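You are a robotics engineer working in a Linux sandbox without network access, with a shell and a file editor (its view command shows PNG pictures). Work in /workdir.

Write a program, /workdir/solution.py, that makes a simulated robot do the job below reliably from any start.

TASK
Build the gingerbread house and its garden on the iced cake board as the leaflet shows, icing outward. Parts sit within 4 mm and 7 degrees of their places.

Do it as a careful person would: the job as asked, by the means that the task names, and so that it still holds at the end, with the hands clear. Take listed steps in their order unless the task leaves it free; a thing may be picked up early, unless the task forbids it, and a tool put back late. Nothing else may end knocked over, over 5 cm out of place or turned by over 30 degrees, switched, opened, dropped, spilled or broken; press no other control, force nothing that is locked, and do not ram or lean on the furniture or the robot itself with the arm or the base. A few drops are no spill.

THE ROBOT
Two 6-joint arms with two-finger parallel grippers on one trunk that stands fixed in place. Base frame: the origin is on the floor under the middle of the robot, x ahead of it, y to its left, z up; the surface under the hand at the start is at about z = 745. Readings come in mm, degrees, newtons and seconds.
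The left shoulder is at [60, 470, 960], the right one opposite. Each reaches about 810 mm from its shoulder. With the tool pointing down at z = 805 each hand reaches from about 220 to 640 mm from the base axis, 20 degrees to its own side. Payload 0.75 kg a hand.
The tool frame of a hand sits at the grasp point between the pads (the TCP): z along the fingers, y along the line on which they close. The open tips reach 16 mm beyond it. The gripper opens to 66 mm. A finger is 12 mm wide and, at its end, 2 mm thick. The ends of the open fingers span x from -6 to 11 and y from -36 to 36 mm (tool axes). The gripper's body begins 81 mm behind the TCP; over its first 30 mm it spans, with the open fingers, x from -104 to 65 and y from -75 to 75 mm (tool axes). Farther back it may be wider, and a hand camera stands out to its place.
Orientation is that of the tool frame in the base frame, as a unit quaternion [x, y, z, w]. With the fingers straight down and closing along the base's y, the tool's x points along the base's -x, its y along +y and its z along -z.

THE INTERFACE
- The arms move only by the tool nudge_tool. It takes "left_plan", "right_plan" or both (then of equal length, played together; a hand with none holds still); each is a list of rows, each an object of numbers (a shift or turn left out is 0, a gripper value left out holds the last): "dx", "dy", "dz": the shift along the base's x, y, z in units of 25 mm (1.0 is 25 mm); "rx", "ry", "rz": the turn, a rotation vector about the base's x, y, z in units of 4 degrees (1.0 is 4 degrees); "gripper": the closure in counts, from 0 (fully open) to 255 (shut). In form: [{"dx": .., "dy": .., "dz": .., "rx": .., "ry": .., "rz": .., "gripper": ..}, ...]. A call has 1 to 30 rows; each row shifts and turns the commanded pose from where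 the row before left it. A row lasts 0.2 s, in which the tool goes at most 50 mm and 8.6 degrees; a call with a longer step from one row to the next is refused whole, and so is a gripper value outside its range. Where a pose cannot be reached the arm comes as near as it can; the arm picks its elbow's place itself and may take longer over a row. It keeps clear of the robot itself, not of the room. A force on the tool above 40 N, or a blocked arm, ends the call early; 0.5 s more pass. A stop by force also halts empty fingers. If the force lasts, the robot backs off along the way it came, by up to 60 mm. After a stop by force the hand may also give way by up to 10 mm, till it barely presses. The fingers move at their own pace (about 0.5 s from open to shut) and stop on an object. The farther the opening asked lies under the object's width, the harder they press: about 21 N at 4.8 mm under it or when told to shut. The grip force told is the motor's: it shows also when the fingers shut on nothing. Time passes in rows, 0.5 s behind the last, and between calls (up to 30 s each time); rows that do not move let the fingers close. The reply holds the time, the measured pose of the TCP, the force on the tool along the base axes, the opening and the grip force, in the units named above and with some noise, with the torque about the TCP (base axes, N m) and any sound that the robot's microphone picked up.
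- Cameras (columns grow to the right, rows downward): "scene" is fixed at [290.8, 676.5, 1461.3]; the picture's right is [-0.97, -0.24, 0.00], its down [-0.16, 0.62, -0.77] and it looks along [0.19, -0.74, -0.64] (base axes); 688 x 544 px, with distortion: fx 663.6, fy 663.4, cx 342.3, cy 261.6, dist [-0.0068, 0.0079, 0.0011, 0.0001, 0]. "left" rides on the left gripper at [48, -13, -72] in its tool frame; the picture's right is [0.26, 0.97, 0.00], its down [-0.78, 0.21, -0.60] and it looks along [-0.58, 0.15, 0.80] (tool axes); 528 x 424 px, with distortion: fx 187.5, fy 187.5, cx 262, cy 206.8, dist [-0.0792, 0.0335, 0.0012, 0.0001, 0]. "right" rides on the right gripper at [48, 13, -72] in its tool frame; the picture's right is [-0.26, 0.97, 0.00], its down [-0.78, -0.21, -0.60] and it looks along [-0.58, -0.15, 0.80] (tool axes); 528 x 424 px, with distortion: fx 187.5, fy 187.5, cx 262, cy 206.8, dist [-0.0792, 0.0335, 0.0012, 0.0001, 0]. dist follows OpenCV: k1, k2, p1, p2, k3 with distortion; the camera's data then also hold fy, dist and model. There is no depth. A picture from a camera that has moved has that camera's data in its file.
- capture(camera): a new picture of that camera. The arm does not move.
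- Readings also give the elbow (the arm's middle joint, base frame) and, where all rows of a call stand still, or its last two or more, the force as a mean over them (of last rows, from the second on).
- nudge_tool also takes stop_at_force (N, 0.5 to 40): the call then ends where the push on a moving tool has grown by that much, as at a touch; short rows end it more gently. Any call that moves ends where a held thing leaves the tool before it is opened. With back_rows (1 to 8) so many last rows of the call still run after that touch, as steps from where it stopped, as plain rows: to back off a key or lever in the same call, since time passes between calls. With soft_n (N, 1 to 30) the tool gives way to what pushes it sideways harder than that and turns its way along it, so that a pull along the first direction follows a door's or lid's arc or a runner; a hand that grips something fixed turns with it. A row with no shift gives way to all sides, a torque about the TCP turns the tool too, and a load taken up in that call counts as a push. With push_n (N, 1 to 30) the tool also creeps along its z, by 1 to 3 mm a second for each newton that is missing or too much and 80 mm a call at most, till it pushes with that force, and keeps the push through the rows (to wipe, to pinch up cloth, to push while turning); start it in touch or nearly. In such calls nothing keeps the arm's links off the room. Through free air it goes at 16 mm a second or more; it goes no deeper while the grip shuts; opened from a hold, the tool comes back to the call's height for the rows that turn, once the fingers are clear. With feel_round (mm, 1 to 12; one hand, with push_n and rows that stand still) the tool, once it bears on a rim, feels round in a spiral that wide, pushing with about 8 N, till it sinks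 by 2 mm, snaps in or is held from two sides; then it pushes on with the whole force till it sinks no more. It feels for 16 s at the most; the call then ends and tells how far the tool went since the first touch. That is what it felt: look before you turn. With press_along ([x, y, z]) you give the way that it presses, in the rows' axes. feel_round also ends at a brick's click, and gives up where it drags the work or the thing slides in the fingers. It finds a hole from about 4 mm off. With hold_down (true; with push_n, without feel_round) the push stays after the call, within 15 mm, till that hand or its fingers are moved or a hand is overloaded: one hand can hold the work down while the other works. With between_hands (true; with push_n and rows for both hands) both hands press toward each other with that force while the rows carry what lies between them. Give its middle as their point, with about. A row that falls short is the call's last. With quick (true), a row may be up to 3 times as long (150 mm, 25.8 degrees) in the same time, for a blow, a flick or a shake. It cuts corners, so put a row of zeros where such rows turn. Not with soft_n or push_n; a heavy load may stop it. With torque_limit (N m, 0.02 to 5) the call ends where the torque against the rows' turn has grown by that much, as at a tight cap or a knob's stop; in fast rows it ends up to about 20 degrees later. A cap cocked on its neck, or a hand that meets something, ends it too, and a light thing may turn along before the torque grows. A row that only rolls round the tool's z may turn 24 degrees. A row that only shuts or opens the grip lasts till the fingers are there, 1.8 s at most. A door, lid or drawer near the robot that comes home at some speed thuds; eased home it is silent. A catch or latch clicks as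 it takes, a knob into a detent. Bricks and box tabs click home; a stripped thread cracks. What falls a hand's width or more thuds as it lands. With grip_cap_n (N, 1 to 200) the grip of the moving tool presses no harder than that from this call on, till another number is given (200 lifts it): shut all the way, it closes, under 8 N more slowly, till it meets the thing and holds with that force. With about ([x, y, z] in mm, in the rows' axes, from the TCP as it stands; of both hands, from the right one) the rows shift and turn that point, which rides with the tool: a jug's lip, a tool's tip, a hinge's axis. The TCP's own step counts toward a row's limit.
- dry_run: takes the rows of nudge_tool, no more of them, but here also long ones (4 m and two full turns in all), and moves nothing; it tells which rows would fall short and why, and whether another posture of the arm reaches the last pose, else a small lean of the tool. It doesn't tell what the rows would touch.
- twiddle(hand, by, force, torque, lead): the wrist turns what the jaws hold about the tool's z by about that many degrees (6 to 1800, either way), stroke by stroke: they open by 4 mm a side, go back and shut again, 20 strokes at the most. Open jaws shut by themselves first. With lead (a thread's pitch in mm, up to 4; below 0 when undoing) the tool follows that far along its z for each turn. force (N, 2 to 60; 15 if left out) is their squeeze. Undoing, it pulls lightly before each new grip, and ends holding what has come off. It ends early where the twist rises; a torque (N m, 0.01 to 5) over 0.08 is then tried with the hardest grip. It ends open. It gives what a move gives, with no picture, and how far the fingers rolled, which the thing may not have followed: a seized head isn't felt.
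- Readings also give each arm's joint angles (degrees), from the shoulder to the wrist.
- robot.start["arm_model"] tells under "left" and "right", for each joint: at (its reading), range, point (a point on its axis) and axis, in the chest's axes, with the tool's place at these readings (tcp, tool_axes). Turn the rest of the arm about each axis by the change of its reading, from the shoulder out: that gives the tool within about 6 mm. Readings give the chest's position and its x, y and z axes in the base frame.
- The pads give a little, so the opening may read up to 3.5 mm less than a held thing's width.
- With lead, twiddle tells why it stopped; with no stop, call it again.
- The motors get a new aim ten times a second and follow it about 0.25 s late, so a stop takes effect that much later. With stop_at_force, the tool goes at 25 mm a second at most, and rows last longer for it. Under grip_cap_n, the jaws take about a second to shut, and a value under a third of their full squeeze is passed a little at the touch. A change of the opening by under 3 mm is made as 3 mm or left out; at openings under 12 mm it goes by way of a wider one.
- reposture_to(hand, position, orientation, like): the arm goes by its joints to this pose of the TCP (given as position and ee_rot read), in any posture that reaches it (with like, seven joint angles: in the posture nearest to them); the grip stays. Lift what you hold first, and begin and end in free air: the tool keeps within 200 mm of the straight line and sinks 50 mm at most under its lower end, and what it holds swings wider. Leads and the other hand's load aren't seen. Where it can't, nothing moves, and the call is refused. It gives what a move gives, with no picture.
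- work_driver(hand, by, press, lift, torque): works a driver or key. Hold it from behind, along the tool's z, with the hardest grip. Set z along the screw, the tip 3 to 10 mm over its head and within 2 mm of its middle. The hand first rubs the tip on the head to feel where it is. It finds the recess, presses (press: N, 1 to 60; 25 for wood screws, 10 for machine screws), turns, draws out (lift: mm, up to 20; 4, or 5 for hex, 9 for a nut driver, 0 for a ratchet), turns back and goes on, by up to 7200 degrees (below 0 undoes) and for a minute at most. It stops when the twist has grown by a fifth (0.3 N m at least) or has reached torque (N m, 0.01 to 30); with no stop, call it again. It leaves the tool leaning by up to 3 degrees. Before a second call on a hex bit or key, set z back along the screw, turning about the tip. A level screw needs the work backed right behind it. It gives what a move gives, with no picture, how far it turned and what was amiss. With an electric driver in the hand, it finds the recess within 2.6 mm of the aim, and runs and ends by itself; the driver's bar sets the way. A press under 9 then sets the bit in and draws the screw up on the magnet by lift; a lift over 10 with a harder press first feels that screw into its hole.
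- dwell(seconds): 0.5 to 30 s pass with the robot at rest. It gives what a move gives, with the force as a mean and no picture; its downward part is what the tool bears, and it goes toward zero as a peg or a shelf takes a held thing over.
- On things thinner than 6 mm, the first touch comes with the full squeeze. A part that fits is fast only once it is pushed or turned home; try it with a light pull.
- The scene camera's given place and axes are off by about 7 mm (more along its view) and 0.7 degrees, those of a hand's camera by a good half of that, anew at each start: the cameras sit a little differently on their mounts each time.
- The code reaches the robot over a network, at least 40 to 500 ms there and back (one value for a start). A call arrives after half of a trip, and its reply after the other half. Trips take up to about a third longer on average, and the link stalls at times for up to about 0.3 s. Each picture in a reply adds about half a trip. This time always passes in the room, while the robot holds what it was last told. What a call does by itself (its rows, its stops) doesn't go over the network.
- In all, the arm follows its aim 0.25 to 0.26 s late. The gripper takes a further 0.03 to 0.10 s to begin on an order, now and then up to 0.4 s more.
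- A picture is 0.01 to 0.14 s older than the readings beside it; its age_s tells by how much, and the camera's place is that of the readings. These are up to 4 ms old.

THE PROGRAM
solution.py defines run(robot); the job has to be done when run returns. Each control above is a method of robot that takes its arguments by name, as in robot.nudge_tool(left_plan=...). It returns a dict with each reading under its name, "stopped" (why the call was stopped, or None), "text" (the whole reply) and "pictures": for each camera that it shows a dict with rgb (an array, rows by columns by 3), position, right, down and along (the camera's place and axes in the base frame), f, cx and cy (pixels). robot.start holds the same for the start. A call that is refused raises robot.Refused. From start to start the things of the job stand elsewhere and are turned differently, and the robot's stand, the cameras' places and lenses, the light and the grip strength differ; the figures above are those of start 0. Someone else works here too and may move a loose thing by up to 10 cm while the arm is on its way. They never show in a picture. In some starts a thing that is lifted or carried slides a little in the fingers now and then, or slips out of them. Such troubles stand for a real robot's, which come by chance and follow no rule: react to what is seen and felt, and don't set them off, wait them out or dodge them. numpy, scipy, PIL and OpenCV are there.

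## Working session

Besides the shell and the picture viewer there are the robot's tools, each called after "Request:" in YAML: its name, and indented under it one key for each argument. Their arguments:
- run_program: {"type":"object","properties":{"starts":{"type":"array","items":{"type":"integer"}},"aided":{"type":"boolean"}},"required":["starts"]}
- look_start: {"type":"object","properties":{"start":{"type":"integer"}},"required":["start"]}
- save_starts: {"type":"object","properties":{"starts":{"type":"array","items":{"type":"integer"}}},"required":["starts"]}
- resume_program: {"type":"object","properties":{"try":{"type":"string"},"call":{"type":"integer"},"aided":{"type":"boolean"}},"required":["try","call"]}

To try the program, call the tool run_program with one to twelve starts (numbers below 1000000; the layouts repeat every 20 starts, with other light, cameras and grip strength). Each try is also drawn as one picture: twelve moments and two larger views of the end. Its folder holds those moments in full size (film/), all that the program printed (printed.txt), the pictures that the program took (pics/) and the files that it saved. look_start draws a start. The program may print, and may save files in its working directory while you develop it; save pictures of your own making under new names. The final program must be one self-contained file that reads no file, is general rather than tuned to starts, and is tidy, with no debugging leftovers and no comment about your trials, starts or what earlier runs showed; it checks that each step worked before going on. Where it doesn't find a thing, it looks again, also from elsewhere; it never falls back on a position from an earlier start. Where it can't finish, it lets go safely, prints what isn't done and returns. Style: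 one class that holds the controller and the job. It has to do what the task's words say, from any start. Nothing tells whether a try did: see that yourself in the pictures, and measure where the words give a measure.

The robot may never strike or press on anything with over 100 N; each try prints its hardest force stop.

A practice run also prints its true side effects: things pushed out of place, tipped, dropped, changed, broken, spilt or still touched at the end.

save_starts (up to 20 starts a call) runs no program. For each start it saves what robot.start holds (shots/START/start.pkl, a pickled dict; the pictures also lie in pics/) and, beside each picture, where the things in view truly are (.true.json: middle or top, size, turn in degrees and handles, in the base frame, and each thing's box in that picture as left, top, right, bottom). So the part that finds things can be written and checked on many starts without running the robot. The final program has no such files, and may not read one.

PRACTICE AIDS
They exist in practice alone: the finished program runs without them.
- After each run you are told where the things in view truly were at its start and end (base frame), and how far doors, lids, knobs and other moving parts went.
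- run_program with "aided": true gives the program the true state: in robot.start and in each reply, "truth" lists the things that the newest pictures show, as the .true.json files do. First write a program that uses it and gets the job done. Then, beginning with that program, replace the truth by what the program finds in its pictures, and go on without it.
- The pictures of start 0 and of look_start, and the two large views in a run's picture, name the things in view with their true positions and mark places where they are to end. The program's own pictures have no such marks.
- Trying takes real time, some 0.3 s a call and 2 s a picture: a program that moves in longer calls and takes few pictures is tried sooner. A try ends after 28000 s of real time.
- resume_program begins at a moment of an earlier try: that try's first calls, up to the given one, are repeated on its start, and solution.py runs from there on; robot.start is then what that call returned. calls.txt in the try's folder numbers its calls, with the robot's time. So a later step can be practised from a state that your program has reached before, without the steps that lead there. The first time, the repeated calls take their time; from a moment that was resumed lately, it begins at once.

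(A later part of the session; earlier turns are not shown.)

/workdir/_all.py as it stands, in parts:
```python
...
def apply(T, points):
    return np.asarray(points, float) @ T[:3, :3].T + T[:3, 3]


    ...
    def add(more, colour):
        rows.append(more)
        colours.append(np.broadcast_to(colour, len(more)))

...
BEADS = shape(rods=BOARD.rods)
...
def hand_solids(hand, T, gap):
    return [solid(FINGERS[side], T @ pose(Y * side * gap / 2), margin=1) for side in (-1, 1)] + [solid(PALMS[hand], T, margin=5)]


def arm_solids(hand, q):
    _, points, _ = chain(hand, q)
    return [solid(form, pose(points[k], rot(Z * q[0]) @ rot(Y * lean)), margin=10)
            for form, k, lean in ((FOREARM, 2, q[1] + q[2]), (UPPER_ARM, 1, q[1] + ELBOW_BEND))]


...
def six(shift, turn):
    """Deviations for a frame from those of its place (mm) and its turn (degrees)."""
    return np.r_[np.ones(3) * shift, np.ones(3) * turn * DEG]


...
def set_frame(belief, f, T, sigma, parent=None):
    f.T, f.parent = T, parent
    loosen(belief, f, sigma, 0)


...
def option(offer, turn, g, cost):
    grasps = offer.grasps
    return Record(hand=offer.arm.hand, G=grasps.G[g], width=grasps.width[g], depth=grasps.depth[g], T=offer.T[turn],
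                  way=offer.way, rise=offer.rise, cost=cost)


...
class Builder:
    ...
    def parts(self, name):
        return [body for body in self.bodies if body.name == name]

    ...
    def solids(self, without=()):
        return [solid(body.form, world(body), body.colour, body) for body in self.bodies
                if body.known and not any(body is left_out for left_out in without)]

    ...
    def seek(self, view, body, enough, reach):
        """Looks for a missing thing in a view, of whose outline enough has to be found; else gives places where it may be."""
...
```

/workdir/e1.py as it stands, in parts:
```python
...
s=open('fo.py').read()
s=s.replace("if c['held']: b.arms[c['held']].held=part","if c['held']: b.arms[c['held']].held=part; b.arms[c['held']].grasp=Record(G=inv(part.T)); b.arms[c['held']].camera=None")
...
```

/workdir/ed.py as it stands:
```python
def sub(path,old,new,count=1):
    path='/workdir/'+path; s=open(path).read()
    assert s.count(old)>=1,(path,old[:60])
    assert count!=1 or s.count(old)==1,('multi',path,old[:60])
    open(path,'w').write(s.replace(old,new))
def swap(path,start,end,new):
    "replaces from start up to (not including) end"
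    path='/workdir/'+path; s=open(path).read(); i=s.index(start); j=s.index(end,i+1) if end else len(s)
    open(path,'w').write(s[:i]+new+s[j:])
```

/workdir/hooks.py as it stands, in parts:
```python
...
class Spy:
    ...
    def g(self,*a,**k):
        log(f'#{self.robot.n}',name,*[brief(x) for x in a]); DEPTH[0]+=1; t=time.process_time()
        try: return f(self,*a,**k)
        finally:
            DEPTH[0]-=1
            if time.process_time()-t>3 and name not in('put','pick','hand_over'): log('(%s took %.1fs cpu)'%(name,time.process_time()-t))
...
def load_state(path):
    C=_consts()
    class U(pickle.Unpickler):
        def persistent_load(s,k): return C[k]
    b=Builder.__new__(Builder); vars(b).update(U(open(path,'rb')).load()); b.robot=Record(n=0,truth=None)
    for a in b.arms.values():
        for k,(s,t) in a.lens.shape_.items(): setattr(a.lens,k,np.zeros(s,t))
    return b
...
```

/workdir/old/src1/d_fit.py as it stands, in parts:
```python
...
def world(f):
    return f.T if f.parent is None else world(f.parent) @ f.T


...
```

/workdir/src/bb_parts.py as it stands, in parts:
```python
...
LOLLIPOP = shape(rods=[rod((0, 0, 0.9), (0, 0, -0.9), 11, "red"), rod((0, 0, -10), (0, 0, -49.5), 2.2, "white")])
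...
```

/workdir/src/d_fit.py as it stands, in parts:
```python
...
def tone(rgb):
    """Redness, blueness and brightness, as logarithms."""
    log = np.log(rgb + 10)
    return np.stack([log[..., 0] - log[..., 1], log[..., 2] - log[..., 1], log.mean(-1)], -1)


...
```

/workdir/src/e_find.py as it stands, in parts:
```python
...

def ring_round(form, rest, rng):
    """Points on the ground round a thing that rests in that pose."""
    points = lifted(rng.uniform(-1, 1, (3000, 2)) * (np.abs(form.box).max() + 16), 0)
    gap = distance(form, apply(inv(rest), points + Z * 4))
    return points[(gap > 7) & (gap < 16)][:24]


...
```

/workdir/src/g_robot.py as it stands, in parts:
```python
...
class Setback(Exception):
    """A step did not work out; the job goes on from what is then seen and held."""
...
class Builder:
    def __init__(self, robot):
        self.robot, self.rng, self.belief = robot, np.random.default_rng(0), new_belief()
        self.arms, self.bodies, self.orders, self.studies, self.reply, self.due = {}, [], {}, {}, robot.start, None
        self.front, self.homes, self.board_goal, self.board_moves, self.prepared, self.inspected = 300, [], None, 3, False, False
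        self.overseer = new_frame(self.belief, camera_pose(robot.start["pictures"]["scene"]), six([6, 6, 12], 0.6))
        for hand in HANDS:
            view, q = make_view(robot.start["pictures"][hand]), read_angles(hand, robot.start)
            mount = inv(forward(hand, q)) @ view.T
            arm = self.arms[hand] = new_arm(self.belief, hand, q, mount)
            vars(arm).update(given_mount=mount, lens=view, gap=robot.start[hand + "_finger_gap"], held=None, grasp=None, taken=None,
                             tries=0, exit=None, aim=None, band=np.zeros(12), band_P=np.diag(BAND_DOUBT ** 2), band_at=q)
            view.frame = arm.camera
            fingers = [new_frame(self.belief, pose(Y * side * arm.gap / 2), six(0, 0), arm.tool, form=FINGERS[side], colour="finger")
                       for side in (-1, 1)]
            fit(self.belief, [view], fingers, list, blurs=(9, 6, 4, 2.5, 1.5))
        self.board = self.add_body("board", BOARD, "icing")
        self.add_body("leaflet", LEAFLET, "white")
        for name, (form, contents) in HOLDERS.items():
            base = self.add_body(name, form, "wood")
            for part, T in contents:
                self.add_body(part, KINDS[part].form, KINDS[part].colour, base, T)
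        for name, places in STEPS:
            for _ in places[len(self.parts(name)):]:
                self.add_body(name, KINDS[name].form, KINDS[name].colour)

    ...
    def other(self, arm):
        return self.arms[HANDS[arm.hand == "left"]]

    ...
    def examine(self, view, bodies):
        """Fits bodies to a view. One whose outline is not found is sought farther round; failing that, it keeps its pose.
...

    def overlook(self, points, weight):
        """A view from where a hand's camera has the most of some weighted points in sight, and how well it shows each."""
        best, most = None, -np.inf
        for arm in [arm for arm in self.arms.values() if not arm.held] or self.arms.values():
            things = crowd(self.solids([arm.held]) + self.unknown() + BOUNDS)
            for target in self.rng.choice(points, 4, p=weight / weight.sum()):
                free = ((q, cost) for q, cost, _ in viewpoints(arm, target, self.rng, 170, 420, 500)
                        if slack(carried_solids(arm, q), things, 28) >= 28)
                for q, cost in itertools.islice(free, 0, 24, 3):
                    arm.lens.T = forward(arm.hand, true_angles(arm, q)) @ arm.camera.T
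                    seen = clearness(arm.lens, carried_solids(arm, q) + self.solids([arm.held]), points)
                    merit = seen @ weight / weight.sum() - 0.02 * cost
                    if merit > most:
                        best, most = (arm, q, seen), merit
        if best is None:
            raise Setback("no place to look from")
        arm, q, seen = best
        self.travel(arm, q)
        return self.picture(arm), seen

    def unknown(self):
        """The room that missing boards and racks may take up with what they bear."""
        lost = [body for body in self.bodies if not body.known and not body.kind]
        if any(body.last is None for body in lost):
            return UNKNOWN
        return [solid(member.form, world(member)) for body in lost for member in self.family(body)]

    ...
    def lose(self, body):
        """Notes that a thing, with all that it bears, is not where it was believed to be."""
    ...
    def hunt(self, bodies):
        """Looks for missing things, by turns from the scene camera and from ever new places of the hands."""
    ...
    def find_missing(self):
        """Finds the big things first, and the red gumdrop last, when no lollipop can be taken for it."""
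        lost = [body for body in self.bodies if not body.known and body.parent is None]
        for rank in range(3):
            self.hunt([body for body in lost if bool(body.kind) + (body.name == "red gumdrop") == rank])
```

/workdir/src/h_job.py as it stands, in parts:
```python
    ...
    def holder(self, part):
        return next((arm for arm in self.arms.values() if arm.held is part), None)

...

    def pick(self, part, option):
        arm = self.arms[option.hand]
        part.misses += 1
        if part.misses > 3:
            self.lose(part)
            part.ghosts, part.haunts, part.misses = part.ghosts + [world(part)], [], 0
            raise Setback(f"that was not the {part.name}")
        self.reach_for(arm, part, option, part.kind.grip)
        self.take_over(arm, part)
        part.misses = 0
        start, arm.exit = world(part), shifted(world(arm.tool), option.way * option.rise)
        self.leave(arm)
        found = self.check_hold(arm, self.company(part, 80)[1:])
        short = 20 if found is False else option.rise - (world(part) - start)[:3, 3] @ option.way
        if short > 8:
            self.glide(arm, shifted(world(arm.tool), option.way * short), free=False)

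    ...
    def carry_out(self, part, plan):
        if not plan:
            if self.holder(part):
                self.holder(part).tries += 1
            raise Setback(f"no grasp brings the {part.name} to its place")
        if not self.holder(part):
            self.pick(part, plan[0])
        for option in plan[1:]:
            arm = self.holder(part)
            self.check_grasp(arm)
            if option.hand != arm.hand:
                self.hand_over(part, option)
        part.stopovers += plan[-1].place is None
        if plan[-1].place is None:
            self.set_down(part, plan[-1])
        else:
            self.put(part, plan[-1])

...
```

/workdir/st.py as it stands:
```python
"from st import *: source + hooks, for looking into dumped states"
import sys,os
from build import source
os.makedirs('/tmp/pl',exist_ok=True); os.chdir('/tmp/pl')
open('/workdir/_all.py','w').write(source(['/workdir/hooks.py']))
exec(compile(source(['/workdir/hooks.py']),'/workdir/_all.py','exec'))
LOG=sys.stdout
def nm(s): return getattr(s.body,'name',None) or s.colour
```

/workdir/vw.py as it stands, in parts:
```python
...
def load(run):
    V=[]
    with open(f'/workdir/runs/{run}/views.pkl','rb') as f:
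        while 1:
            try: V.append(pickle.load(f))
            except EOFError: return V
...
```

View /workdir/v/o.png

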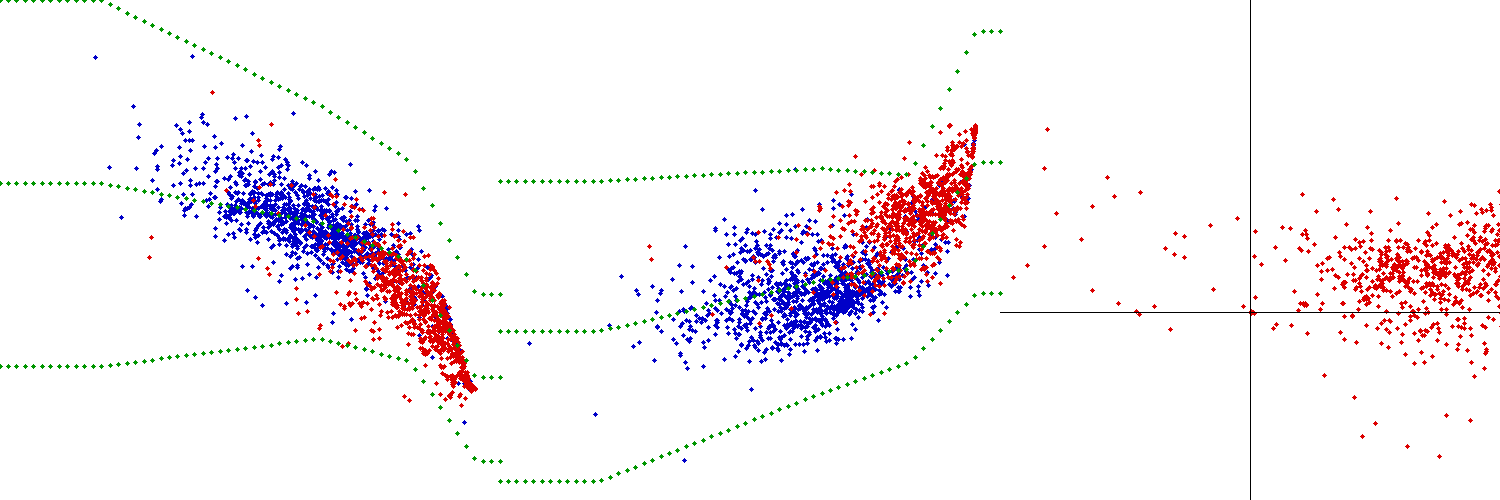

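```bash
cd /workdir && grep -n '"white"' src/*.py | cut -c1-170; grep "SETBACK" runs/022_start100/log.txt | cut -c1-100; python - <<'E'
from vw import *
D=pickle.load(open('/tmp/stem.pkl','rb'))
A=np.array([(d[0],d[1]=='s',*d[2:]) for d in D],float); a=A[A[:,2]==1]
np.set_printoptions(precision=2,suppress=True)
for lo,hi in((3.5,4.4),(4.4,4.8),(4.8,5.1),(5.1,5.35),(5.35,5.7)):
    x=a[(a[:,8]>lo)&(a[:,8]<=hi)]; print('table',lo,len(x),np.percentile(x[:,6],[1,10,50,90]),np.percentile(x[:,7],[10,50,90,99]))
for lo,hi in((3.5,4.4),(4.4,4.8),(4.8,5.1),(5.1,5.35),(5.35,5.7)):
    x=A[(A[:,5]>lo)&(A[:,5]<=hi)]; print('stem',lo,len(x),np.percentile(x[:,3],[.5,10,50,90,99.5]),np.percentile(x[:,4],[.5,10,50,90,99.5]))
print(a[a[:,0]==100][:,3:9])
V=load('022_start100')
last=None
for i,d in enumerate(V):
    p=[(n[:3],*T[:3,3].round(-1)) for n,T in d['bodies'] if n in('lollipop','red gumdrop')]
    if p!=last and i%1==0 and (last is None or len(p)!=len(last)): print(i,np.array([x[1:] for x in p]).tolist())
    last=p
E
```

```text
src/bb_parts.py:6:    "white": [(3.7, .37, .11, -.33, .08), (4.8, .3, .07, -.25, .06), (5.25, .23, .06, -.23, .05), (5.58, .02, .05, -.06, .07)],
src/bb_parts.py:81:WHITE_TREE = cookie(slot(0, 0, 36)[3:] + TIERS + [(8.7, 63.6), (10, 63.6), (0, 86)], "white")
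src/bb_parts.py:83:LOLLIPOP = shape(rods=[rod((0, 0, 0.9), (0, 0, -0.9), 11, "red"), rod((0, 0, -10), (0, 0, -49.5), 2.2, "white")])
src/bb_parts.py:86:LEAFLET = shape([slab(rectangle(-212, 212, 0, 300), -2, 2, "white", T=pose(R=rot(X * 60 * DEG)))])
src/bb_parts.py:116:    "white tree": kind(WHITE_TREE, "white", 7, (0, 0, 30), pair(8, 0), clear=70, engage=35, play=1.8, push=2.5),
src/d_fit.py:13:        return np.minimum(unlike(tones, "red"), unlike(tones, "white"))
src/d_fit.py:81:    parted = np.clip((outer - inner + 0.3) / 1.2, 0.4 * np.isin(edges.colours, ("white", "stripes"))[:, None], 1)
src/d_fit.py:166:    good = np.concatenate([edges.good[edges.colours == "white"] for edges in groups] + [[]])
src/d_fit.py:183:            say = (0.3 if edges.view.frame is own else 1) * (3 if edges.body.form is LOLLIPOP and colour == "white" else 1)
src/d_fit.py:215:        if colour == "white":
src/g_robot.py:97:        self.add_body("leaflet", LEAFLET, "white")
 148.6 SETBACK0 lollipop and lollipop not found
 288.2 SETBACK1 lollipop and lollipop not found
 424.8 SETBACK2 lollipop and lollipop not found
 562.2 SETBACK3 lollipop not found
1527.8  SETBACK4 the white tree has slid in the fingers
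1695.8  SETBACK5 the lollipop is not where it was
1839.2 SETBACK6 lollipop not found
1966.1 SETBACK7 no grasp brings the lollipop to its place
1966.1 SETBACK8 no grasp brings the lollipop to its place
1966.1 SETBACK9 no grasp brings the lollipop to its place
1966.1 SETBACK10 no grasp brings the lollipop to its place
1966.1 SETBACK11 no grasp brings the lollipop to its place
1966.1 SETBACK12 no grasp brings the lollipop to its place
1966.1 SETBACK13 no grasp brings the lollipop to its place
1966.1 SETBACK14 no grasp brings the lollipop to its place
1966.1 SETBACK15 no grasp brings the lollipop to its place
1966.1 SETBACK16 no grasp brings the lollipop to its place
1966.1 SETBACK17 no grasp brings the lollipop to its place
1966.1 SETBACK18 no grasp brings the lollipop to its place
table 3.5 55 [0.03 0.1  0.17 0.23] [-0.17 -0.12 -0.07 -0.04]
table 4.4 345 [0.   0.04 0.1  0.15] [-0.13 -0.08 -0.03 -0.  ]
table 4.8 333 [-0.06 -0.    0.06  0.15] [-0.12 -0.06 -0.01  0.02]
table 5.1 124 [-0.05 -0.05 -0.01  0.11] [-0.1  -0.01  0.02  0.03]
table 5.35 21 [-0.02 -0.01 -0.01 -0.01] [-0.04 -0.    0.01  0.01]
stem 3.5 143 [0.26 0.31 0.37 0.47 0.71] [-0.75 -0.35 -0.3  -0.22 -0.16]
stem 4.4 497 [0.14 0.26 0.32 0.38 0.48] [-0.38 -0.34 -0.27 -0.19 -0.13]
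stem 4.8 510 [0.09 0.2  0.26 0.32 0.39] [-0.34 -0.3  -0.25 -0.16 -0.09]
stem 5.1 420 [0.04 0.12 0.18 0.25 0.32] [-0.28 -0.24 -0.16 -0.11 -0.07]
stem 5.35 430 [-0.02  0.    0.07  0.15  0.22] [-0.24 -0.17 -0.11 -0.01 -0.  ]
[[-0.01 -0.05  5.22 -0.03 -0.01  4.55]
 [-0.02 -0.03  5.25 -0.06  0.02  4.82]]
0 []
96 [[690.0, 170.0, 760.0]]
105 [[370.0, -490.0, 760.0], [690.0, 170.0, 760.0]]
106 [[370.0, -490.0, 760.0], [690.0, 170.0, 760.0], [350.0, -270.0, 740.0]]
312 [[370.0, -490.0, 760.0], [350.0, -270.0, 740.0]]
```

```bash
cd /workdir && sed -n 195,241p src/d_fit.py; grep -n '"table"' src/*.py | cut -c1-120; cat > t74.py <<'E'
from st import *
b=load_state('/workdir/runs/022_start100/sb7.pkl')
for p in b.parts('lollipop')+b.parts('red gumdrop'): print(p.name,world(p)[:3,3].round(),world(p)[:3,2].round(2),p.misses,p.stopovers,p is b.due,[g[:3,3].round() for g in p.ghosts])
E
python t74.py
```

```text
        red = lookup(view.tones, project(view, points))[:, 0].reshape(z.shape)
        red -= red[inner].mean()
        spiral = np.exp(1j * (end * z * np.pi / 5 + 2 * angle))
        wave = 2 * np.mean((red / spiral)[inner])
        if np.mean(in_sight(view, scene, points)[180:720]) < 0.85 or abs(wave) < max(0.1, 0.7 * red[inner].std()):
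            return None
        match = np.mean(np.clip(red / abs(wave), -1, 1) * (wave * spiral).real, 1)
        ends.append(z[np.argmax(np.cumsum(match - match[inner[:, 0]].mean() / 2)), 0] + 0.25)
    return (ends[1] - ends[0]) / 2 if abs(sum(ends) - 120) < 4.1 else None


def agreement(view, edges, steps, blur):
    """For each trial nudge of a body: how well its outline then parts its colours from the rest, or its white from other white."""
    p = edges.points @ Rotation.from_rotvec(steps[:, 3:]).as_matrix().transpose(0, 2, 1) + steps[:, None, :3]
    uv = project(view, apply(world(edges.body), p.reshape(-1, 3))).reshape(len(steps), -1, 2)
    total = np.zeros(len(steps))
    for colour in np.unique(edges.colours):
        pick = edges.colours == colour
        sides = uv[:, pick] + np.multiply.outer((-1, 1), edges.normal[pick] * (blur + 0.7))[:, None]
        inner, outer = lookup(likeness(view, "red" if colour == "stripes" else colour, blur), sides)
        if colour == "white":
            outer *= 1 - np.minimum(np.abs(np.subtract(*lookup(cv2.GaussianBlur(view.tones[..., 2], (0, 0), blur), sides))) * 3, 0.7)
        total += np.sum((inner - outer) * inside(view, uv[:, pick]), 1)
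    return total


def search(belief, groups, blurs, count=400):
    """Shifts the belief, within its doubt, to where the bodies' colours fit best, by ever narrower random trials."""
    if not groups:
        return np.zeros(len(belief.P))
    J = group_sensitivity(belief, groups)
    scale = np.tile([1, 1, 1, 60, 60, 60], len(groups))[:, None]
    values, vectors = np.linalg.eigh(J * scale @ belief.P @ (J * scale).T)
    wide = values >= min(0.5, values[-1])
    modes = belief.P @ (J * scale).T @ (vectors[:, wide] / np.sqrt(values[wide]))
    rng, n = np.random.default_rng(0), wide.sum()
    best, spread = np.zeros((1, n)), np.eye(n)
    for blur in blurs:
        trials = np.r_[best, best[rng.integers(len(best), size=count)] + rng.standard_normal((count, n)) @ np.linalg.cholesky(spread).T]
        steps = np.split(trials @ (J @ modes).T, len(groups), 1)
        score = sum(agreement(edges.view, edges, step, blur) for edges, step in zip(groups, steps)) - 0.1 * np.sum(trials ** 2, 1)
        best = trials[np.argsort(-score)[:12]]
        spread = 0.2 * spread + 0.25 * np.atleast_2d(np.cov(best.T))
    shift_belief(belief, modes @ best[0])
    return modes @ best[0]


src/bb_parts.py:7:    "table": [(4.2, .1, .08, -.08, .06), (5.2, .08, .06, -.07, .05), (5.58, .01, .03, -.01, .03)],
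src/e_find.py:67:    ground = np.maximum(likeness(view, "table"), pixel_map(view, known != ""))
lollipop [ 366. -494.  756.] [-0.2  1.   0.2] 0 0 False []
lollipop [ 460. -365.  756.] [-0.9 -0.3  0.2] 1 0 True []
red gumdrop [ 355. -268.  745.] [0. 0. 1.] 0 0 False []
```

```bash
cd /workdir && cat > t75.py <<'E'
"replay of the lollipop finder on the first views of many runs"
from st import *
import pickle,glob,sys
def load(run):
    V=[]
    with open(run+'/views.pkl','rb') as f:
        while len(V)<60:
            try: V.append(pickle.load(f))
            except EOFError: break
    return V
def toview(d):
    rgb=cv2.imdecode(d['jpg'],1).astype('float32'); return Record(rgb=rgb,tones=tone(cv2.GaussianBlur(rgb,(0,0),.7)),maps={},K=d['K'],dist=d['dist'],T=d['T'],cam=d['cam'])
tot=np.zeros(4,int); LOG=open('/dev/null','w')
for run in sorted(p for r in sys.argv[1:] for p in glob.glob(f'/workdir/runs/{r}_start*')):
    V=load(run); b=load_state(run+'/st0000.pkl'); L=b.parts('lollipop')[0]; out=''
    P=np.array([t['centre'] for t in V[0]['truth'] if t['name']=='lollipop'] or [[0,0,0]])
    for i,d in enumerate(V[:26]):
        if d['cam'][0]=='s' and i!=3: continue
        if i>3 and sum(n=='lollipop' for n,T in V[i-2]['bodies'])==2: break
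        for x in b.bodies: x.known=False; x.parent=None if x.kind is None or x.parent is None else x.parent
        used=set()
        for n,T in d['bodies']:
            x=[x for x in b.parts(n) if id(x) not in used][0]; used.add(id(x))
            if n!='lollipop' and n!='red gumdrop': set_frame(b.belief,x,T,six(.1,.1),None); x.known=True
        v=toview(d); set_frame(b.belief,b.overseer,v.T,six(1,.3)); v.frame=b.overseer
        A=[s for h,(T,gap,q) in d['arms'].items() for s in hand_solids(h,T,gap)+arm_solids(h,q)]; b.scene=lambda:b.solids()+A
        L.last=None; L.haunts=[]; L.ghosts=[]; leads=b.seek(v,L,.66,125)
        near=lambda p:np.linalg.norm((P-p)[:,:2],axis=1).min()<50
        k=(0 if near(world(L)[:3,3]) else 1) if L.known else 2 if any(near(p) for p in leads) else 3
        tot[k]+=1; out+=('+F~.' if d['cam'][0]!='s' else 'Sf-_')[k]
    print(run.split('start')[1],out,end=' | ',flush=True)
print('\nhit,false,lead,none',tot)
E
OMP_NUM_THREADS=1 python t75.py 022 021 > /tmp/t75_old.txt 2>&1 &
sleep 8; python - <<'E'
from ed import *
sub('src/bb_parts.py','''    "table": [(4.2, .1, .08, -.08, .06), (5.2, .08, .06, -.07, .05), (5.58, .01, .03, -.01, .03)],
''','''    "stem": [(3.7, .38, .12, -.31, .09), (4.8, .27, .09, -.23, .08), (5.25, .14, .08, -.14, .07), (5.58, .01, .05, -.05, .07)],
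    "table": [(4.2, .12, .08, -.09, .06), (4.9, .05, .075, -.05, .055), (5.25, .02, .07, -.03, .05), (5.58, 0, .04, -.01, .04)],
''')
sub('src/bb_parts.py','2.2, "white")','2.2, "stem")')
sub('src/d_fit.py','("white", "stripes")','("white", "stem", "stripes")')
sub('src/d_fit.py','edges.colours == "white"]','edges.colours == "stem"]')
sub('src/d_fit.py','(3 if edges.body.form is LOLLIPOP and colour == "white" else 1)','(3 if colour == "stem" else 1)')
sub('src/d_fit.py','''        if colour == "white":''','''        if colour in ("white", "stem"):''')
sub('src/e_find.py','''def ring_round(''','''def thin_things(view):
    """A map of how much each pixel differs in brightness from most of those round it, from 0 to 1."""
    bright = view.tones[..., 2] * 40
    return np.clip((np.abs(bright - cv2.medianBlur(bright.round().astype(np.uint8), 15)) - 2) / 5, 0, 1)


def ring_round(''')
sub('src/e_find.py','''    ground = np.max''','''    if "stem" in images:
        images["stem"] *= thin_things(view)
    ground = np.max''')
E
OMP_NUM_THREADS=1 python t75.py 022 021 > /tmp/t75_new.txt 2>&1; wait; cat /tmp/t75_old.txt /tmp/t75_new.txt
```

```text
80 _..+.+ | 81 +S.+ | 82 +-+.++ | 83 +S.+..+..+. | 84 S+..+. | 85 ._.~+. | 86 S | 87 S. | 88 +_+ | 89 S++ | 90 S+. | 91 S.+ | 100 _........... | 101 . | 102 +S.+ | 105 ~S+.+..+ | 92 +S.+ | 93 S. | 94 +S+ | 95 S+ | 96 +. | 97 .S. | 98 S | 99 +_.+~+. | 
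hit,false,lead,none [51  0  4 48]
80 -~.+.+ | 81 +S~+ | 82 +-+.++ | 83 +S.+.~+..++ | 84 S+..+. | 85 ._.~+. | 86 S | 87 S. | 88 +-+ | 89 S++ | 90 S+. | 91 S.+ | 100 _.+...+....+ | 101 . | 102 +S~+ | 105 ~S+~+..+ | 92 +S.+ | 93 S. | 94 +S+ | 95 S+ | 96 +. | 97 +S. | 98 S | 99 +S.+~+. | 
hit,false,lead,none [57  0 11 35]
```

```bash
cd /workdir; cat fall.sh fo.py fa.py | cut -c1-260; ls -la /tmp/*.txt /tmp/fo* 2>/dev/null | tail -12; sed -n 271,330p src/h_job.py
```

```text
#!/bin/bash
# fall.sh TAG expr : all cases on two cores
(OMP_NUM_THREADS=1 python fo.py $1_x "start in (20,21,22,24,26) and ($2)" & OMP_NUM_THREADS=1 python fo.py $1_y "start not in (20,21,22,24,26) and ($2)"; wait)
python - <<P
import pickle
R={**pickle.load(open('/tmp/fo_$1_x.pkl','rb')),**pickle.load(open('/tmp/fo_$1_y.pkl','rb'))}; pickle.dump(R,open('/tmp/fo_$1.pkl','wb'))
P
"replays follow() cases: fo.py TAG filter-expression [runs]"
from vw import *
import time
VO=[]
import dev
_votes=dev.votes
def _v(*a): r=_votes(*a); VO.append(r); return r
dev.votes=_v
def setup(c,V):
    d=V[c['vs'][-1]]; b=Builder.__new__(Builder); b.belief=new_belief(); b.arms={}; b.bodies=[]; b.rng=np.random.default_rng(0)
    for h,(T,gap,q) in d['arms'].items(): b.arms[h]=Record(hand=h,tool=new_frame(b.belief,T,six(.25,.08)),held=None,gap=gap,solids=hand_solids(h,T,gap)+arm_solids(h,q))
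    for k,(n,T) in enumerate(d['bodies']):
        par=b.arms[c['held']].tool if k==c['k'] and c['held'] else None
        b.bodies.append(new_frame(b.belief,inv(par.T)@T if par else T,six(1.1,1.6) if k==c['k'] else six(0,0),par,name=n,form=FORMS[n],known=True,kind=KINDS.get(n),place=None,colour=KINDS[n].colour if n in KINDS else 'icing' if n=='board' else 'white' if n=='l
    part=b.bodies[c['k']]
    if c['held']: b.arms[c['held']].held=part; b.arms[c['held']].taken=part.T; b.arms[c['held']].camera=None
    views=[]
    for i in c['vs']:
        v=toview(V[i]); tool=b.arms[v.cam].tool if v.cam!='scene' else None
        own=v.cam==c['held']
        v.frame=new_frame(b.belief,inv(V[i]['arms'][v.cam][0])@v.T if own else v.T,six(.15,.08) if own else six(.4,.1) if c['step']=='put' else six(.8,.2),tool if own else None); views.append(v)
        if own: b.arms[c['held']].camera=v.frame
    b.scene=lambda: [solid(x.form,world(x),x.colour,x) for x in b.bodies]+[s for a in b.arms.values() for s in a.solids]
    return b,part,views
def err(c,part):
    if c['truth'] is None: return None
    T=world(part); return T[:3,:3].T@(apply(T,part.form.middle)-c['truth'][0])
def cases(expr,runs=None):
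    for run in runs or sorted(f[:-4] for f in os.listdir('/workdir/cs')):
        V=None
        for n,c in enumerate(pickle.load(open(f'/workdir/cs/{run}.pkl','rb'))):
            g,s=map(int,c['log'].split()[0].split('/')); c.update(run=run,n=n,ratio=g/max(s,1),jump='->' in c['log'],lost='!!' in c['log'],moved=float(c['log'].split('moved')[1].split()[0]),start=int(run[9:]))
            if eval(expr,dict(c)):
                V=V or load(run); yield c,V
if __name__=='__main__':
    R={}
    for c,V in cases(sys.argv[2],sys.argv[3:]):
        b,part,views=setup(c,V); T=world(part); e0=err(c,part); t=time.process_time(); VO.clear(); r=b.follow(views,part); M=inv(T)@world(part)
        R[c['run'],c['n']]=dict(c,found=r,e0=e0,e=err(c,part),M=M,cpu=time.process_time()-t,trials=[(0,*VO[0]),(1,*max(VO,key=lambda v:(v[0]+6)/(v[1]+20)))],shift=np.abs(apply(M,part.kind.keys)-part.kind.keys).max())
    pickle.dump(R,open(f'/tmp/fo_{sys.argv[1]}.pkl','wb')); print(len(R),'cases, cpu %.0f'%sum(r['cpu'] for r in R.values()))
"fa.py A [B] [v]: summary of follow replays"
import pickle,sys,numpy as np
np.set_printoptions(precision=1,suppress=True)
tags=[a for a in sys.argv[1:] if a!='v']; S=[pickle.load(open(f'/tmp/fo_{t}.pkl','rb')) for t in tags]; K=[k for k in S[-1] if k in S[0]]
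n=np.linalg.norm
def grp(r): return 'gum' if 'gum' in r['name'] else 'gable' if 'gable' in r['name'] else r['name']
def line(r): return '%s e%.1f mv%.1f %s'%('F' if r['found'] else '!' if r['found'] is False else '?',n(r['e']) if r['e'] is not None else -1,r['shift'],'%d/%d'%tuple(r['trials'][0][1:3])+'>%d:%d/%d'%((k:=int(np.argmax([t[0] for t in r['trials']]))),*r['trials'
for g in sorted({grp(S[0][k]) for k in K}):
    s='%-11s'%g
    for R in S:
        A=[R[k] for k in K if grp(R[k])==g and R[k]['e'] is not None and R[k]['step']=='put']; e=np.array([n(r['e']) for r in A]); e0=np.array([n(r['e0']) for r in A]); f=np.array([r['found'] is not False for r in A])
        if len(A): s+=' | n%d med %.2f p90 %.1f found&>5: %d spoilt %d lost&<4: %d lost %d cpu %.2f'%(len(A),np.median(e),np.percentile(e,90),(f&(e>5)).sum(),((e>e0+2.5)&(e>4)).sum(),(~f&(e<4)).sum(),(~f).sum(),np.mean([r['cpu'] for r in A]))
    print(s)
if 'v' in sys.argv:
    for k in K:
        a,b=S[0][k],S[-1][k]
        if a['found']!=b['found'] or n(a['M'][:3,3]-b['M'][:3,3])>3 or abs(a['shift']-b['shift'])>4: print(k[0][9:],a['vs'][0],a['name'][:8],a['step'][:4],a['held'] and 'H','e0 %.1f'%(n(a['e0']) if a['e0'] is not None else -1),line(a),' => ',line(b))
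-rw-r--r-- 1 agent agent  241309 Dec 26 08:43 /tmp/fo_l1_y.pkl
-rw-r--r-- 1 agent agent  357187 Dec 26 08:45 /tmp/fo_l2.pkl
-rw-r--r-- 1 agent agent  100059 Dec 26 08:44 /tmp/fo_l2_x.pkl
-rw-r--r-- 1 agent agent  241309 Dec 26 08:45 /tmp/fo_l2_y.pkl
-rw-r--r-- 1 agent agent  998688 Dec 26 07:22 /tmp/fo_n1.pkl
-rw-r--r-- 1 agent agent  395542 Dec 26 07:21 /tmp/fo_n1_x.pkl
-rw-r--r-- 1 agent agent  568578 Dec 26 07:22 /tmp/fo_n1_y.pkl
-rw-r--r-- 1 agent agent     117 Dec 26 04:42 /tmp/o1.txt
-rw-r--r-- 1 agent agent     115 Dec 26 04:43 /tmp/o2.txt
-rw-r--r-- 1 agent agent   19490 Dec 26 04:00 /tmp/o3.txt
-rw-r--r-- 1 agent agent     286 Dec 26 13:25 /tmp/t75_new.txt
-rw-r--r-- 1 agent agent     286 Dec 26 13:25 /tmp/t75_old.txt
                raise Setback(f"no grasp slides the {body.name}")
            option = min(options, key=lambda o: o.cost)
            arm = self.arms[option.hand]
            self.reach_for(arm, body, option, 25, press=2.5)
            grasp = inv(world(body)) @ world(arm.tool)
            aim = shifted(end @ grasp, -Z * 1.5)
            self.glide(arm, aim, free=False)
            lag = (aim - world(arm.tool))[:3, 3] * (X + Y)
            self.inch(arm, shifted(aim, unit(lag) * min(np.linalg.norm(lag), 20)), free=False)
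            self.rest(arm)
            moved = world(arm.tool) @ inv(grasp)
            body.T = flat(*moved[:2, 3], yaw_of(moved), start[2, 3])
            loosen(self.belief, body, six([5, 5, 0], [0, 0, 3]))
            self.let_go(arm)
            self.glide(arm, backed(world(arm.tool), 25), 15)
            self.confirm(arm, body)

    # ---- planning

    def give_offers(self, kind, grasps, T, arms=None):
        """Each arm's offer to bring a part to its seat at pose T."""
        way = T[:3, :3] @ kind.way
        seats = shifted(T, way * kind.drop) @ symmetries(kind)
        return [make_offer(arm, kind, grasps, seats, way, kind.clear + 22) for arm in arms or self.arms.values()]

    def take_offers(self, kind, grasps, T, seated=False, arms=None):
        """Each arm's offer to take up a part that has pose T, maybe in a seat on the board."""
        way = T[:3, :3] @ kind.way if seated and kind.form.slabs else Z
        rise = kind.clear + 22 if seated else 44 if kind.form.slabs else 34
        return [make_offer(arm, kind, grasps, T[None], way, rise) for arm in (self.arms.values() if arms is None else arms)]

    def held_grasp(self, arm):
        return Record(hand=arm.hand, G=inv(arm.held.T), width=arm.grasp.width, depth=arm.grasp.depth, cost=0)

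    def stopover(self, part, keep_off=(), gives=(), later=None):
        """Options that lay a part down where it can be taken up with one of the grasps that give it, maybe among the things of a
        later time. With no such grasps named, it goes in front of the right arm."""
        kind, arm, turns, things = part.kind, self.holder(part), symmetries(part.kind), crowd(self.solids([part]) + BOUNDS)
        grasps = gathered(kind, [self.held_grasp(arm)]) if arm else sample_grasps(kind, self.rng, 25000)
        givers, takes, best = [arm], [None], None
        if not arm:
            usable = np.isfinite([offer.cost[0] for offer in self.take_offers(kind, grasps, world(part))])
            givers = list(itertools.compress(self.arms.values(), usable.any(1)))
            grasps = chosen(grasps, np.flatnonzero(usable.any(0))[:250])
            takes = self.take_offers(kind, grasps, world(part), arms=givers)
        onward = [(self.arms[hand], gathered(kind, [o for o in gives if o.hand == hand])) for hand in {o.hand for o in gives}]
        spots = []
        for T in resting_poses(kind, world(self.board), self.front, things, self.rng, keep_off) if givers else ():
            far = min(remoteness(giver.hand, T) for giver in givers) + min([remoteness(taker.hand, T) for taker, _ in onward] or [0])
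            if far < 3:
                offers = [make_offer(taker, kind, theirs, T @ turns, Z, 34) for taker, theirs in onward]
                spots.append((far, min([offer.cost.min() for offer in offers] or [np.hypot(*T[:2, 3] - (380, -260)) / 150]), T, offers))
        for _, cost, T, offers in sorted(spots, key=lambda spot: spot[0] + spot[1])[:70]:
            limit = cost_of(best)
            if cost < limit - 1.5 and offers:
                cost = min([o.cost for offer in offers for o in free_options(offer, later or things, 3, 25)] or [np.inf])
            for giver, take in zip(givers, takes) if cost < limit - 1.5 else ():
                lay = make_offer(giver, kind, grasps, T @ turns, Z, 34)
                plan = direct_options(take, lay, things, limit - cost) if take else cheapest([None, o] for o in free_options(lay, things, 3))
                if plan:
```

```bash
cd /workdir && (bash fall.sh s1 "name=='lollipop'" > /tmp/fall_s1.txt 2>&1 &) ; cat src/cc_belief.py; grep -n "def viewpoints" -A32 src/fb_route.py
```

```text
# ---------------------------------------------------------------- the belief
# All poses are frames in one Kalman filter. A frame hangs on a parent; a tool's frame hangs on its arm, whose joints
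# truly stand off their readings by a fixed amount and by a sag that grows with gravity's lever.

def new_belief():
    return Record(frames=[], arms=[], P=np.zeros((0, 0)))


def new_unknowns(belief, sigma):
    belief.P = block_diag(belief.P, np.diag(np.square(sigma)))
    return slice(len(belief.P) - len(sigma), len(belief.P))


def six(shift, turn):
    """Deviations for a frame from those of its place (mm) and its turn (degrees)."""
    return np.r_[np.ones(3) * shift, np.ones(3) * turn * DEG]


TOOL_NOISE = six(0.7, 0.15)


def new_frame(belief, T, sigma, parent=None, arm=None, **more):
    belief.frames.append(Record(T=T, parent=parent, arm=arm, at=new_unknowns(belief, sigma), **more))
    return belief.frames[-1]


def new_arm(belief, hand, q, mount):
    arm = Record(hand=hand, q=q, errors=np.zeros(12), at=new_unknowns(belief, DEG * np.r_[1.5, 1, 1, 3, 3, 3, 0, .7, .7, 1, 1, 0]))
    arm.tool = new_frame(belief, np.eye(4), TOOL_NOISE, arm=arm)
    arm.camera = new_frame(belief, mount, six(4, 0.4), arm.tool)
    belief.arms.append(arm)
    return arm


def levers(hand, q):
    """Gravity's lever about each joint, in half metres."""
    T, points, axes = chain(hand, q)
    return np.sum(axes * np.cross(T[:3, 3] - T[:3, 2] * 110 - points, -Z), 1) / 500


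def true_angles(arm, q):
    return q + arm.errors[:6] + arm.errors[6:] * levers(arm.hand, q)


def world(f):
    if f.arm:
        return forward(f.arm.hand, true_angles(f.arm, f.arm.q)) @ f.T
    return f.T if f.parent is None else world(f.parent) @ f.T


def adjoint(T):
    """Turns a small nudge of a frame at pose T into the same motion in the axes that T is given in."""
    A = np.zeros((6, 6))
    A[:3, :3] = A[3:, 3:] = T[:3, :3]
    A[:3, 3:] = np.cross(T[:3, 3], T[:3, :3].T).T
    return A


def sensitivity(belief, f):
    """How a frame moves in the base axes with each unknown."""
    if f is None:
        return np.zeros((6, len(belief.P)))
    J = sensitivity(belief, f.parent)
    J[:, f.at] = adjoint(world(f))
    if f.arm:
        _, points, axes = chain(f.arm.hand, true_angles(f.arm, f.arm.q))
        twists = np.c_[np.cross(points, axes), axes].T
        J[:, f.arm.at] = np.c_[twists, twists * levers(f.arm.hand, f.arm.q)]
    return J


def relative_sensitivity(belief, f, other):
    """How a frame is nudged against another one with each unknown."""
    return adjoint(inv(world(f))) @ (sensitivity(belief, f) - sensitivity(belief, other))


def doubt(belief, f, other, points=((0, 0, 0),)):
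    """The largest deviation (mm) of points of a frame against another frame."""
    J = relative_sensitivity(belief, f, other)
    S = J @ belief.P @ J.T
    moves = [adjoint(pose(-np.array(p, float)))[:3] for p in points]
    return max(np.sqrt(np.linalg.eigvalsh(A @ S @ A.T)[-1]) for A in moves)


def shift_belief(belief, step):
    for f in belief.frames:
        if step[f.at].any():
            f.T = nudged(f.T, step[f.at])
    for arm in belief.arms:
        arm.errors = arm.errors + step[arm.at]


def snapshot(belief):
    return [(f.T, f.parent) for f in belief.frames], [arm.errors for arm in belief.arms], belief.P.copy()


def restore(belief, kept):
    for f, (T, parent) in zip(belief.frames, kept[0]):
        f.T, f.parent = T, parent
    for arm, errors in zip(belief.arms, kept[1]):
        arm.errors = errors
    belief.P = kept[2].copy()


def loosen(belief, f, sigma, keep=1.0):
    """Adds doubt to a frame, along its axes or along rows of nudges, and keeps only that share of what tied it to the rest."""
    belief.P[f.at] *= keep
    belief.P[:, f.at] *= keep
    belief.P[f.at, f.at] += sigma.T @ sigma if sigma.ndim == 2 else np.diag(np.square(sigma))


def set_frame(belief, f, T, sigma, parent=None):
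    f.T, f.parent = T, parent
    loosen(belief, f, sigma, 0)


def hang(belief, f, parent):
    """Gives a frame a new parent without moving it."""
    A = np.eye(len(belief.P))
    A[f.at] = relative_sensitivity(belief, f, parent)
    belief.P = A @ belief.P @ A.T
    f.T, f.parent = (world(f) if parent is None else inv(world(parent)) @ world(f)), parent


def set_angles(belief, arm, q):
    """New readings; what was learnt of the tool's local error fades as the arm moves on."""
    keep = np.exp(-np.linalg.norm(q - arm.q) / (40 * DEG))
    arm.q, arm.tool.T = q, between(np.eye(4), arm.tool.T, keep)
    loosen(belief, arm.tool, TOOL_NOISE * np.sqrt(1 - keep ** 2), keep)


def angles_for(arm, T):
    """The readings at which the tool truly has pose T."""
    q = inverse(arm.hand, T @ inv(arm.tool.T)) - arm.errors[:6]
    return q - arm.errors[6:] * levers(arm.hand, q)


69:def viewpoints(arm, target, rng, near=130, far=330, count=2500):
70-    """Readings at which the arm's camera sees the target point over the fingers, cheapest first, each with its cost and its side."""
71-    azimuth, rise, roll, tip, swing = DEG * rng.uniform((-180, 15, -180, 12, -30), (180, 80, 180, 38, 30), (count, 5)).T
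72-    reach = rng.uniform(near, far, count)
73-    out = np.c_[np.cos(azimuth) * np.cos(rise), np.sin(azimuth) * np.cos(rise), np.sin(rise)]
74-    cameras = poses(target + out * reach[:, None], unit(np.cross(Z, out)), -out)
75-    cameras[:, :3, :3] = cameras[:, :3, :3] @ Rotation.from_euler("ZYX", np.c_[roll, swing, -tip]).as_matrix()
76-    tools = cameras @ inv(arm.camera.T)
77-    q = inverse(arm.hand, tools) - arm.errors[:6]
78-    cost = strain(arm, tools) + reach / 150 + 0.25 * np.abs(q - arm.q) @ [1, 1, 1, 1, 1, 0.7]
79-    return [(q[k], cost[k], out[k]) for k in np.argsort(cost) if np.isfinite(cost[k])]
80-
81-
82-def in_sight(view, scene, points, margin=2):
83-    sight = points - view.T[:3, 3]
84-    return inside(view, project(view, points), margin) & (first_hit(view, scene, unit(sight))[0] > np.linalg.norm(sight, axis=1) - 12)
85-
86-
87-def clearness(view, scene, points):
88-    """How well a view shows each of some points, from 0 to 1."""
89-    return in_sight(view, scene, points, 14) * np.clip(2 - np.linalg.norm(points - view.T[:3, 3], axis=1) / view.K[0, 0] / 1.6, 0, 1)
90-
91-
92-def foreseen_doubt(belief, view, bodies, scene, f, other, points):
93-    """The doubt that would be left between two frames after a picture from the view."""
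94-    groups, kept = edge_groups([view], bodies, scene, 7), belief.P
95-    if groups:
96-        for edges in groups:
97-            edges.found, edges.merit = edges.uv, np.ones(len(edges.uv))
98-        J = group_sensitivity(belief, groups)
99-        H, PJ = block_diag(*[edge_equations(view, edges, 1.5)[0] for edges in groups]), belief.P @ J.T
100-        belief.P = kept - PJ @ np.linalg.solve(H @ J @ PJ + np.eye(len(H)), H) @ PJ.T
101-    left = doubt(belief, f, other, points)
```

```bash
cd /workdir && python - <<'E'
from ed import *
sub('src/g_robot.py','''    def overlook(self, points, weight):
        """A view from where a hand's camera has the most of some weighted points in sight, and how well it shows each."""
        best, most = None, -np.inf
        for arm in [arm for arm in self.arms.values() if not arm.held] or self.arms.values():
''','''    def overlook(self, points, weight, arms=()):
        """A view from where a hand's camera has the most of some weighted points in sight, and how well it shows each."""
        best, most = None, -np.inf
        for arm in arms or [arm for arm in self.arms.values() if not arm.held] or self.arms.values():
''')
sub('src/g_robot.py','''    def unknown(self):''','''    def calibrate(self, arm):
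        """Learns where a hand truly is from the board, whose marks, unlike the parts in a rack, cannot be taken for each other."""
        points = apply(world(self.board), self.rng.choice(BEADS.balls[:, :3], 40))
        while arm.first_looks:
            arm.first_looks -= 1
            view = self.overlook(points, np.ones(len(points)), [arm])[0]
            if self.examine(view, [s.body for s in self.solids()])[0] and self.board.sighting[0] > 100:
                arm.first_looks = 0

    def unknown(self):''')
sub('src/g_robot.py','''tries=0, exit=None, aim=None,''','''first_looks=3, tries=0, exit=None, aim=None,''')
swap('src/g_robot.py','''        for rank in range(3):
            self.hunt(''','''== rank])''','''        self.hunt([body for body in lost if not body.kind])
        for arm in self.arms.values():
            self.calibrate(arm)
        for red in (False, True):
            self.hunt([body for body in lost if body.kind and (body.name == "red gumdrop") == red])''')
sub('src/h_job.py','''    def pick(self, part, option):
        arm = self.arms[option.hand]
        part.misses += 1
        if part.misses > 3:
            self.lose(part)
            part.ghosts, part.haunts, part.misses = part.ghosts + [world(part)], [], 0
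            raise Setback(f"that was not the {part.name}")
''','''    def count_try(self, part):
        """Counts a try to take a part; what eludes the hands again and again was something else."""
        part.misses += 1
        if part.misses > 3:
            self.lose(part)
            part.ghosts, part.haunts, part.misses = part.ghosts + [world(part)], [], 0
            raise Setback(f"that was not the {part.name}")

    def pick(self, part, option):
        arm = self.arms[option.hand]
        self.count_try(part)
''')
sub('src/h_job.py','''                self.holder(part).tries += 1
            raise''','''                self.holder(part).tries += 1
            elif part.parent is None:
                self.count_try(part)
            raise''')
E
cat ed.py; tail -12 src/g_robot.py; cat t61.py | head -30; cat /tmp/fall_s1.txt
```

```text
def sub(path,old,new,count=1):
    path='/workdir/'+path; s=open(path).read()
    assert s.count(old)>=1,(path,old[:60])
    assert count!=1 or s.count(old)==1,('multi',path,old[:60])
    open(path,'w').write(s.replace(old,new))
def swap(path,start,end,new):
    "replaces from start up to (not including) end"
    path='/workdir/'+path; s=open(path).read(); i=s.index(start); j=s.index(end,i+1) if end else len(s)
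    open(path,'w').write(s[:i]+new+s[j:])
                    body.ghosts = body.ghosts if look < 14 else []
                    leads += self.seek(view, body, (0.9 if body.form is LEAFLET else 0.78) - 0.007 * look, 125 + 2 * look ** 2)
        raise Setback(" and ".join(body.name for body in bodies if not body.known) + " not found")

    def find_missing(self):
        """Finds the big things first, and the red gumdrop last, when no lollipop can be taken for it."""
        lost = [body for body in self.bodies if not body.known and body.parent is None]
        self.hunt([body for body in lost if not body.kind])
        for arm in self.arms.values():
            self.calibrate(arm)
        for red in (False, True):
            self.hunt([body for body in lost if body.kind and (body.name == "red gumdrop") == red])== rank])
from vw import *
import re
for run in sorted(glob.glob('runs/019_start*')+glob.glob('runs/02[01]_start*')):
    L=open(run+'/log.txt').read().split('\n'); V=None; cur=None
    for l in L:
        m=re.search(r'#\d+ (\w+) (\w+ ?\w*)',l)
        if m and m[1] in('put','plan','inspect','pick'):
            if cur and cur[1]: print(run[6:9],run[14:],cur[0][0],' '.join(cur[1]))
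            cur=[m[2].split()[0],[]] if m[1]=='put' and 'gum' in l else None
        if not cur: continue
        if (m:=re.search(r' V(\d+) ',l)): v=int(m[1])
        if (m:=re.search(r'inch h (\S+) ',l)): h=m[1]
        if ' gap ' in l and '->' in l: cur[1].append('|')
        if (m:=re.search(r'SIGHT h (\S+) top \S+ \((\S+) (\S+)\) ang (\S+)',l)) and float(m[1])<15:
            if V is None: V=load(run[5:])
            t=[x for d in V[v-2:v+1] for x in d['truth'] or [] if x['name']==cur[0]+' gumdrop']
            cur[1].append('%sh%s a%.1f t%s%s'%('' if '|' in cur[1] else 'i'+h+' ',m[1],np.hypot(float(m[2]),float(m[3])),m[4],' T(%d,%d)'%(t[-1]['centre'][2]-770,t[-1].get('tilt',0)) if t and (t[-1]['centre'][2]>770 or t[-1].get('tilt',0)>1) else '' if t else '?'))
```

```bash
cd /workdir && python - <<'E'
from ed import *
sub('src/g_robot.py','== red])== rank])','== red])')
E
sed -i "s#glob.glob('runs/019_start\*')+glob.glob('runs/02\[01\]_start\*')#glob.glob('runs/'+sys.argv[1]+'_start*')#" t61.py; OMP_NUM_THREADS=1 python t61.py 022 | cut -c1-330; grep -h "SETBACK" runs/022_start*/log.txt | sed 's/.*SETBACK[0-9]* //' | sort | uniq -c | sort -rn | head -30
```

```text
22_ 101 r i4.8 h3.3 a0.6 t1.0 T(4,1) | h-0.4 a0.9 t0.9
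22_ 101 y i4.7 h3.5 a1.3 t0.9 T(4,1) | h0.1 a1.0 t1.2
     13 the wall is not seen in the fingers
     12 no grasp brings the lollipop to its place
      6 DRILL perched
      3 the white tree has slid in the fingers
      3 lollipop and lollipop not found
      2 the yellow gumdrop is not where it was
      2 the lollipop has slid in the fingers
      2 the green gumdrop has slid in the fingers
      2 the door gable has slid in the fingers
      2 no free way for the left arm
      2 lollipop not found
      2 DRILL
      1 the window gable has slid in the fingers
      1 the wall has slid in the fingers
      1 the wall does not sit in its place
      1 the red gumdrop is not where it was
      1 the red gumdrop does not go in
      1 the lollipop is not where it was
      1 the green gumdrop is not where it was
      1 no free way for the right armTraceback (most recent call last):
  File "/workdir/t61.py", line 14, in <module>
    if (m:=re.search(r'SIGHT h (\S+) top \S+ \((\S+) (\S+)\) ang (\S+)',l)) and float(m[1])<15:
                                                                                ~~~~~^^^^^^
ValueError: could not convert string to float: '%.1f'
```

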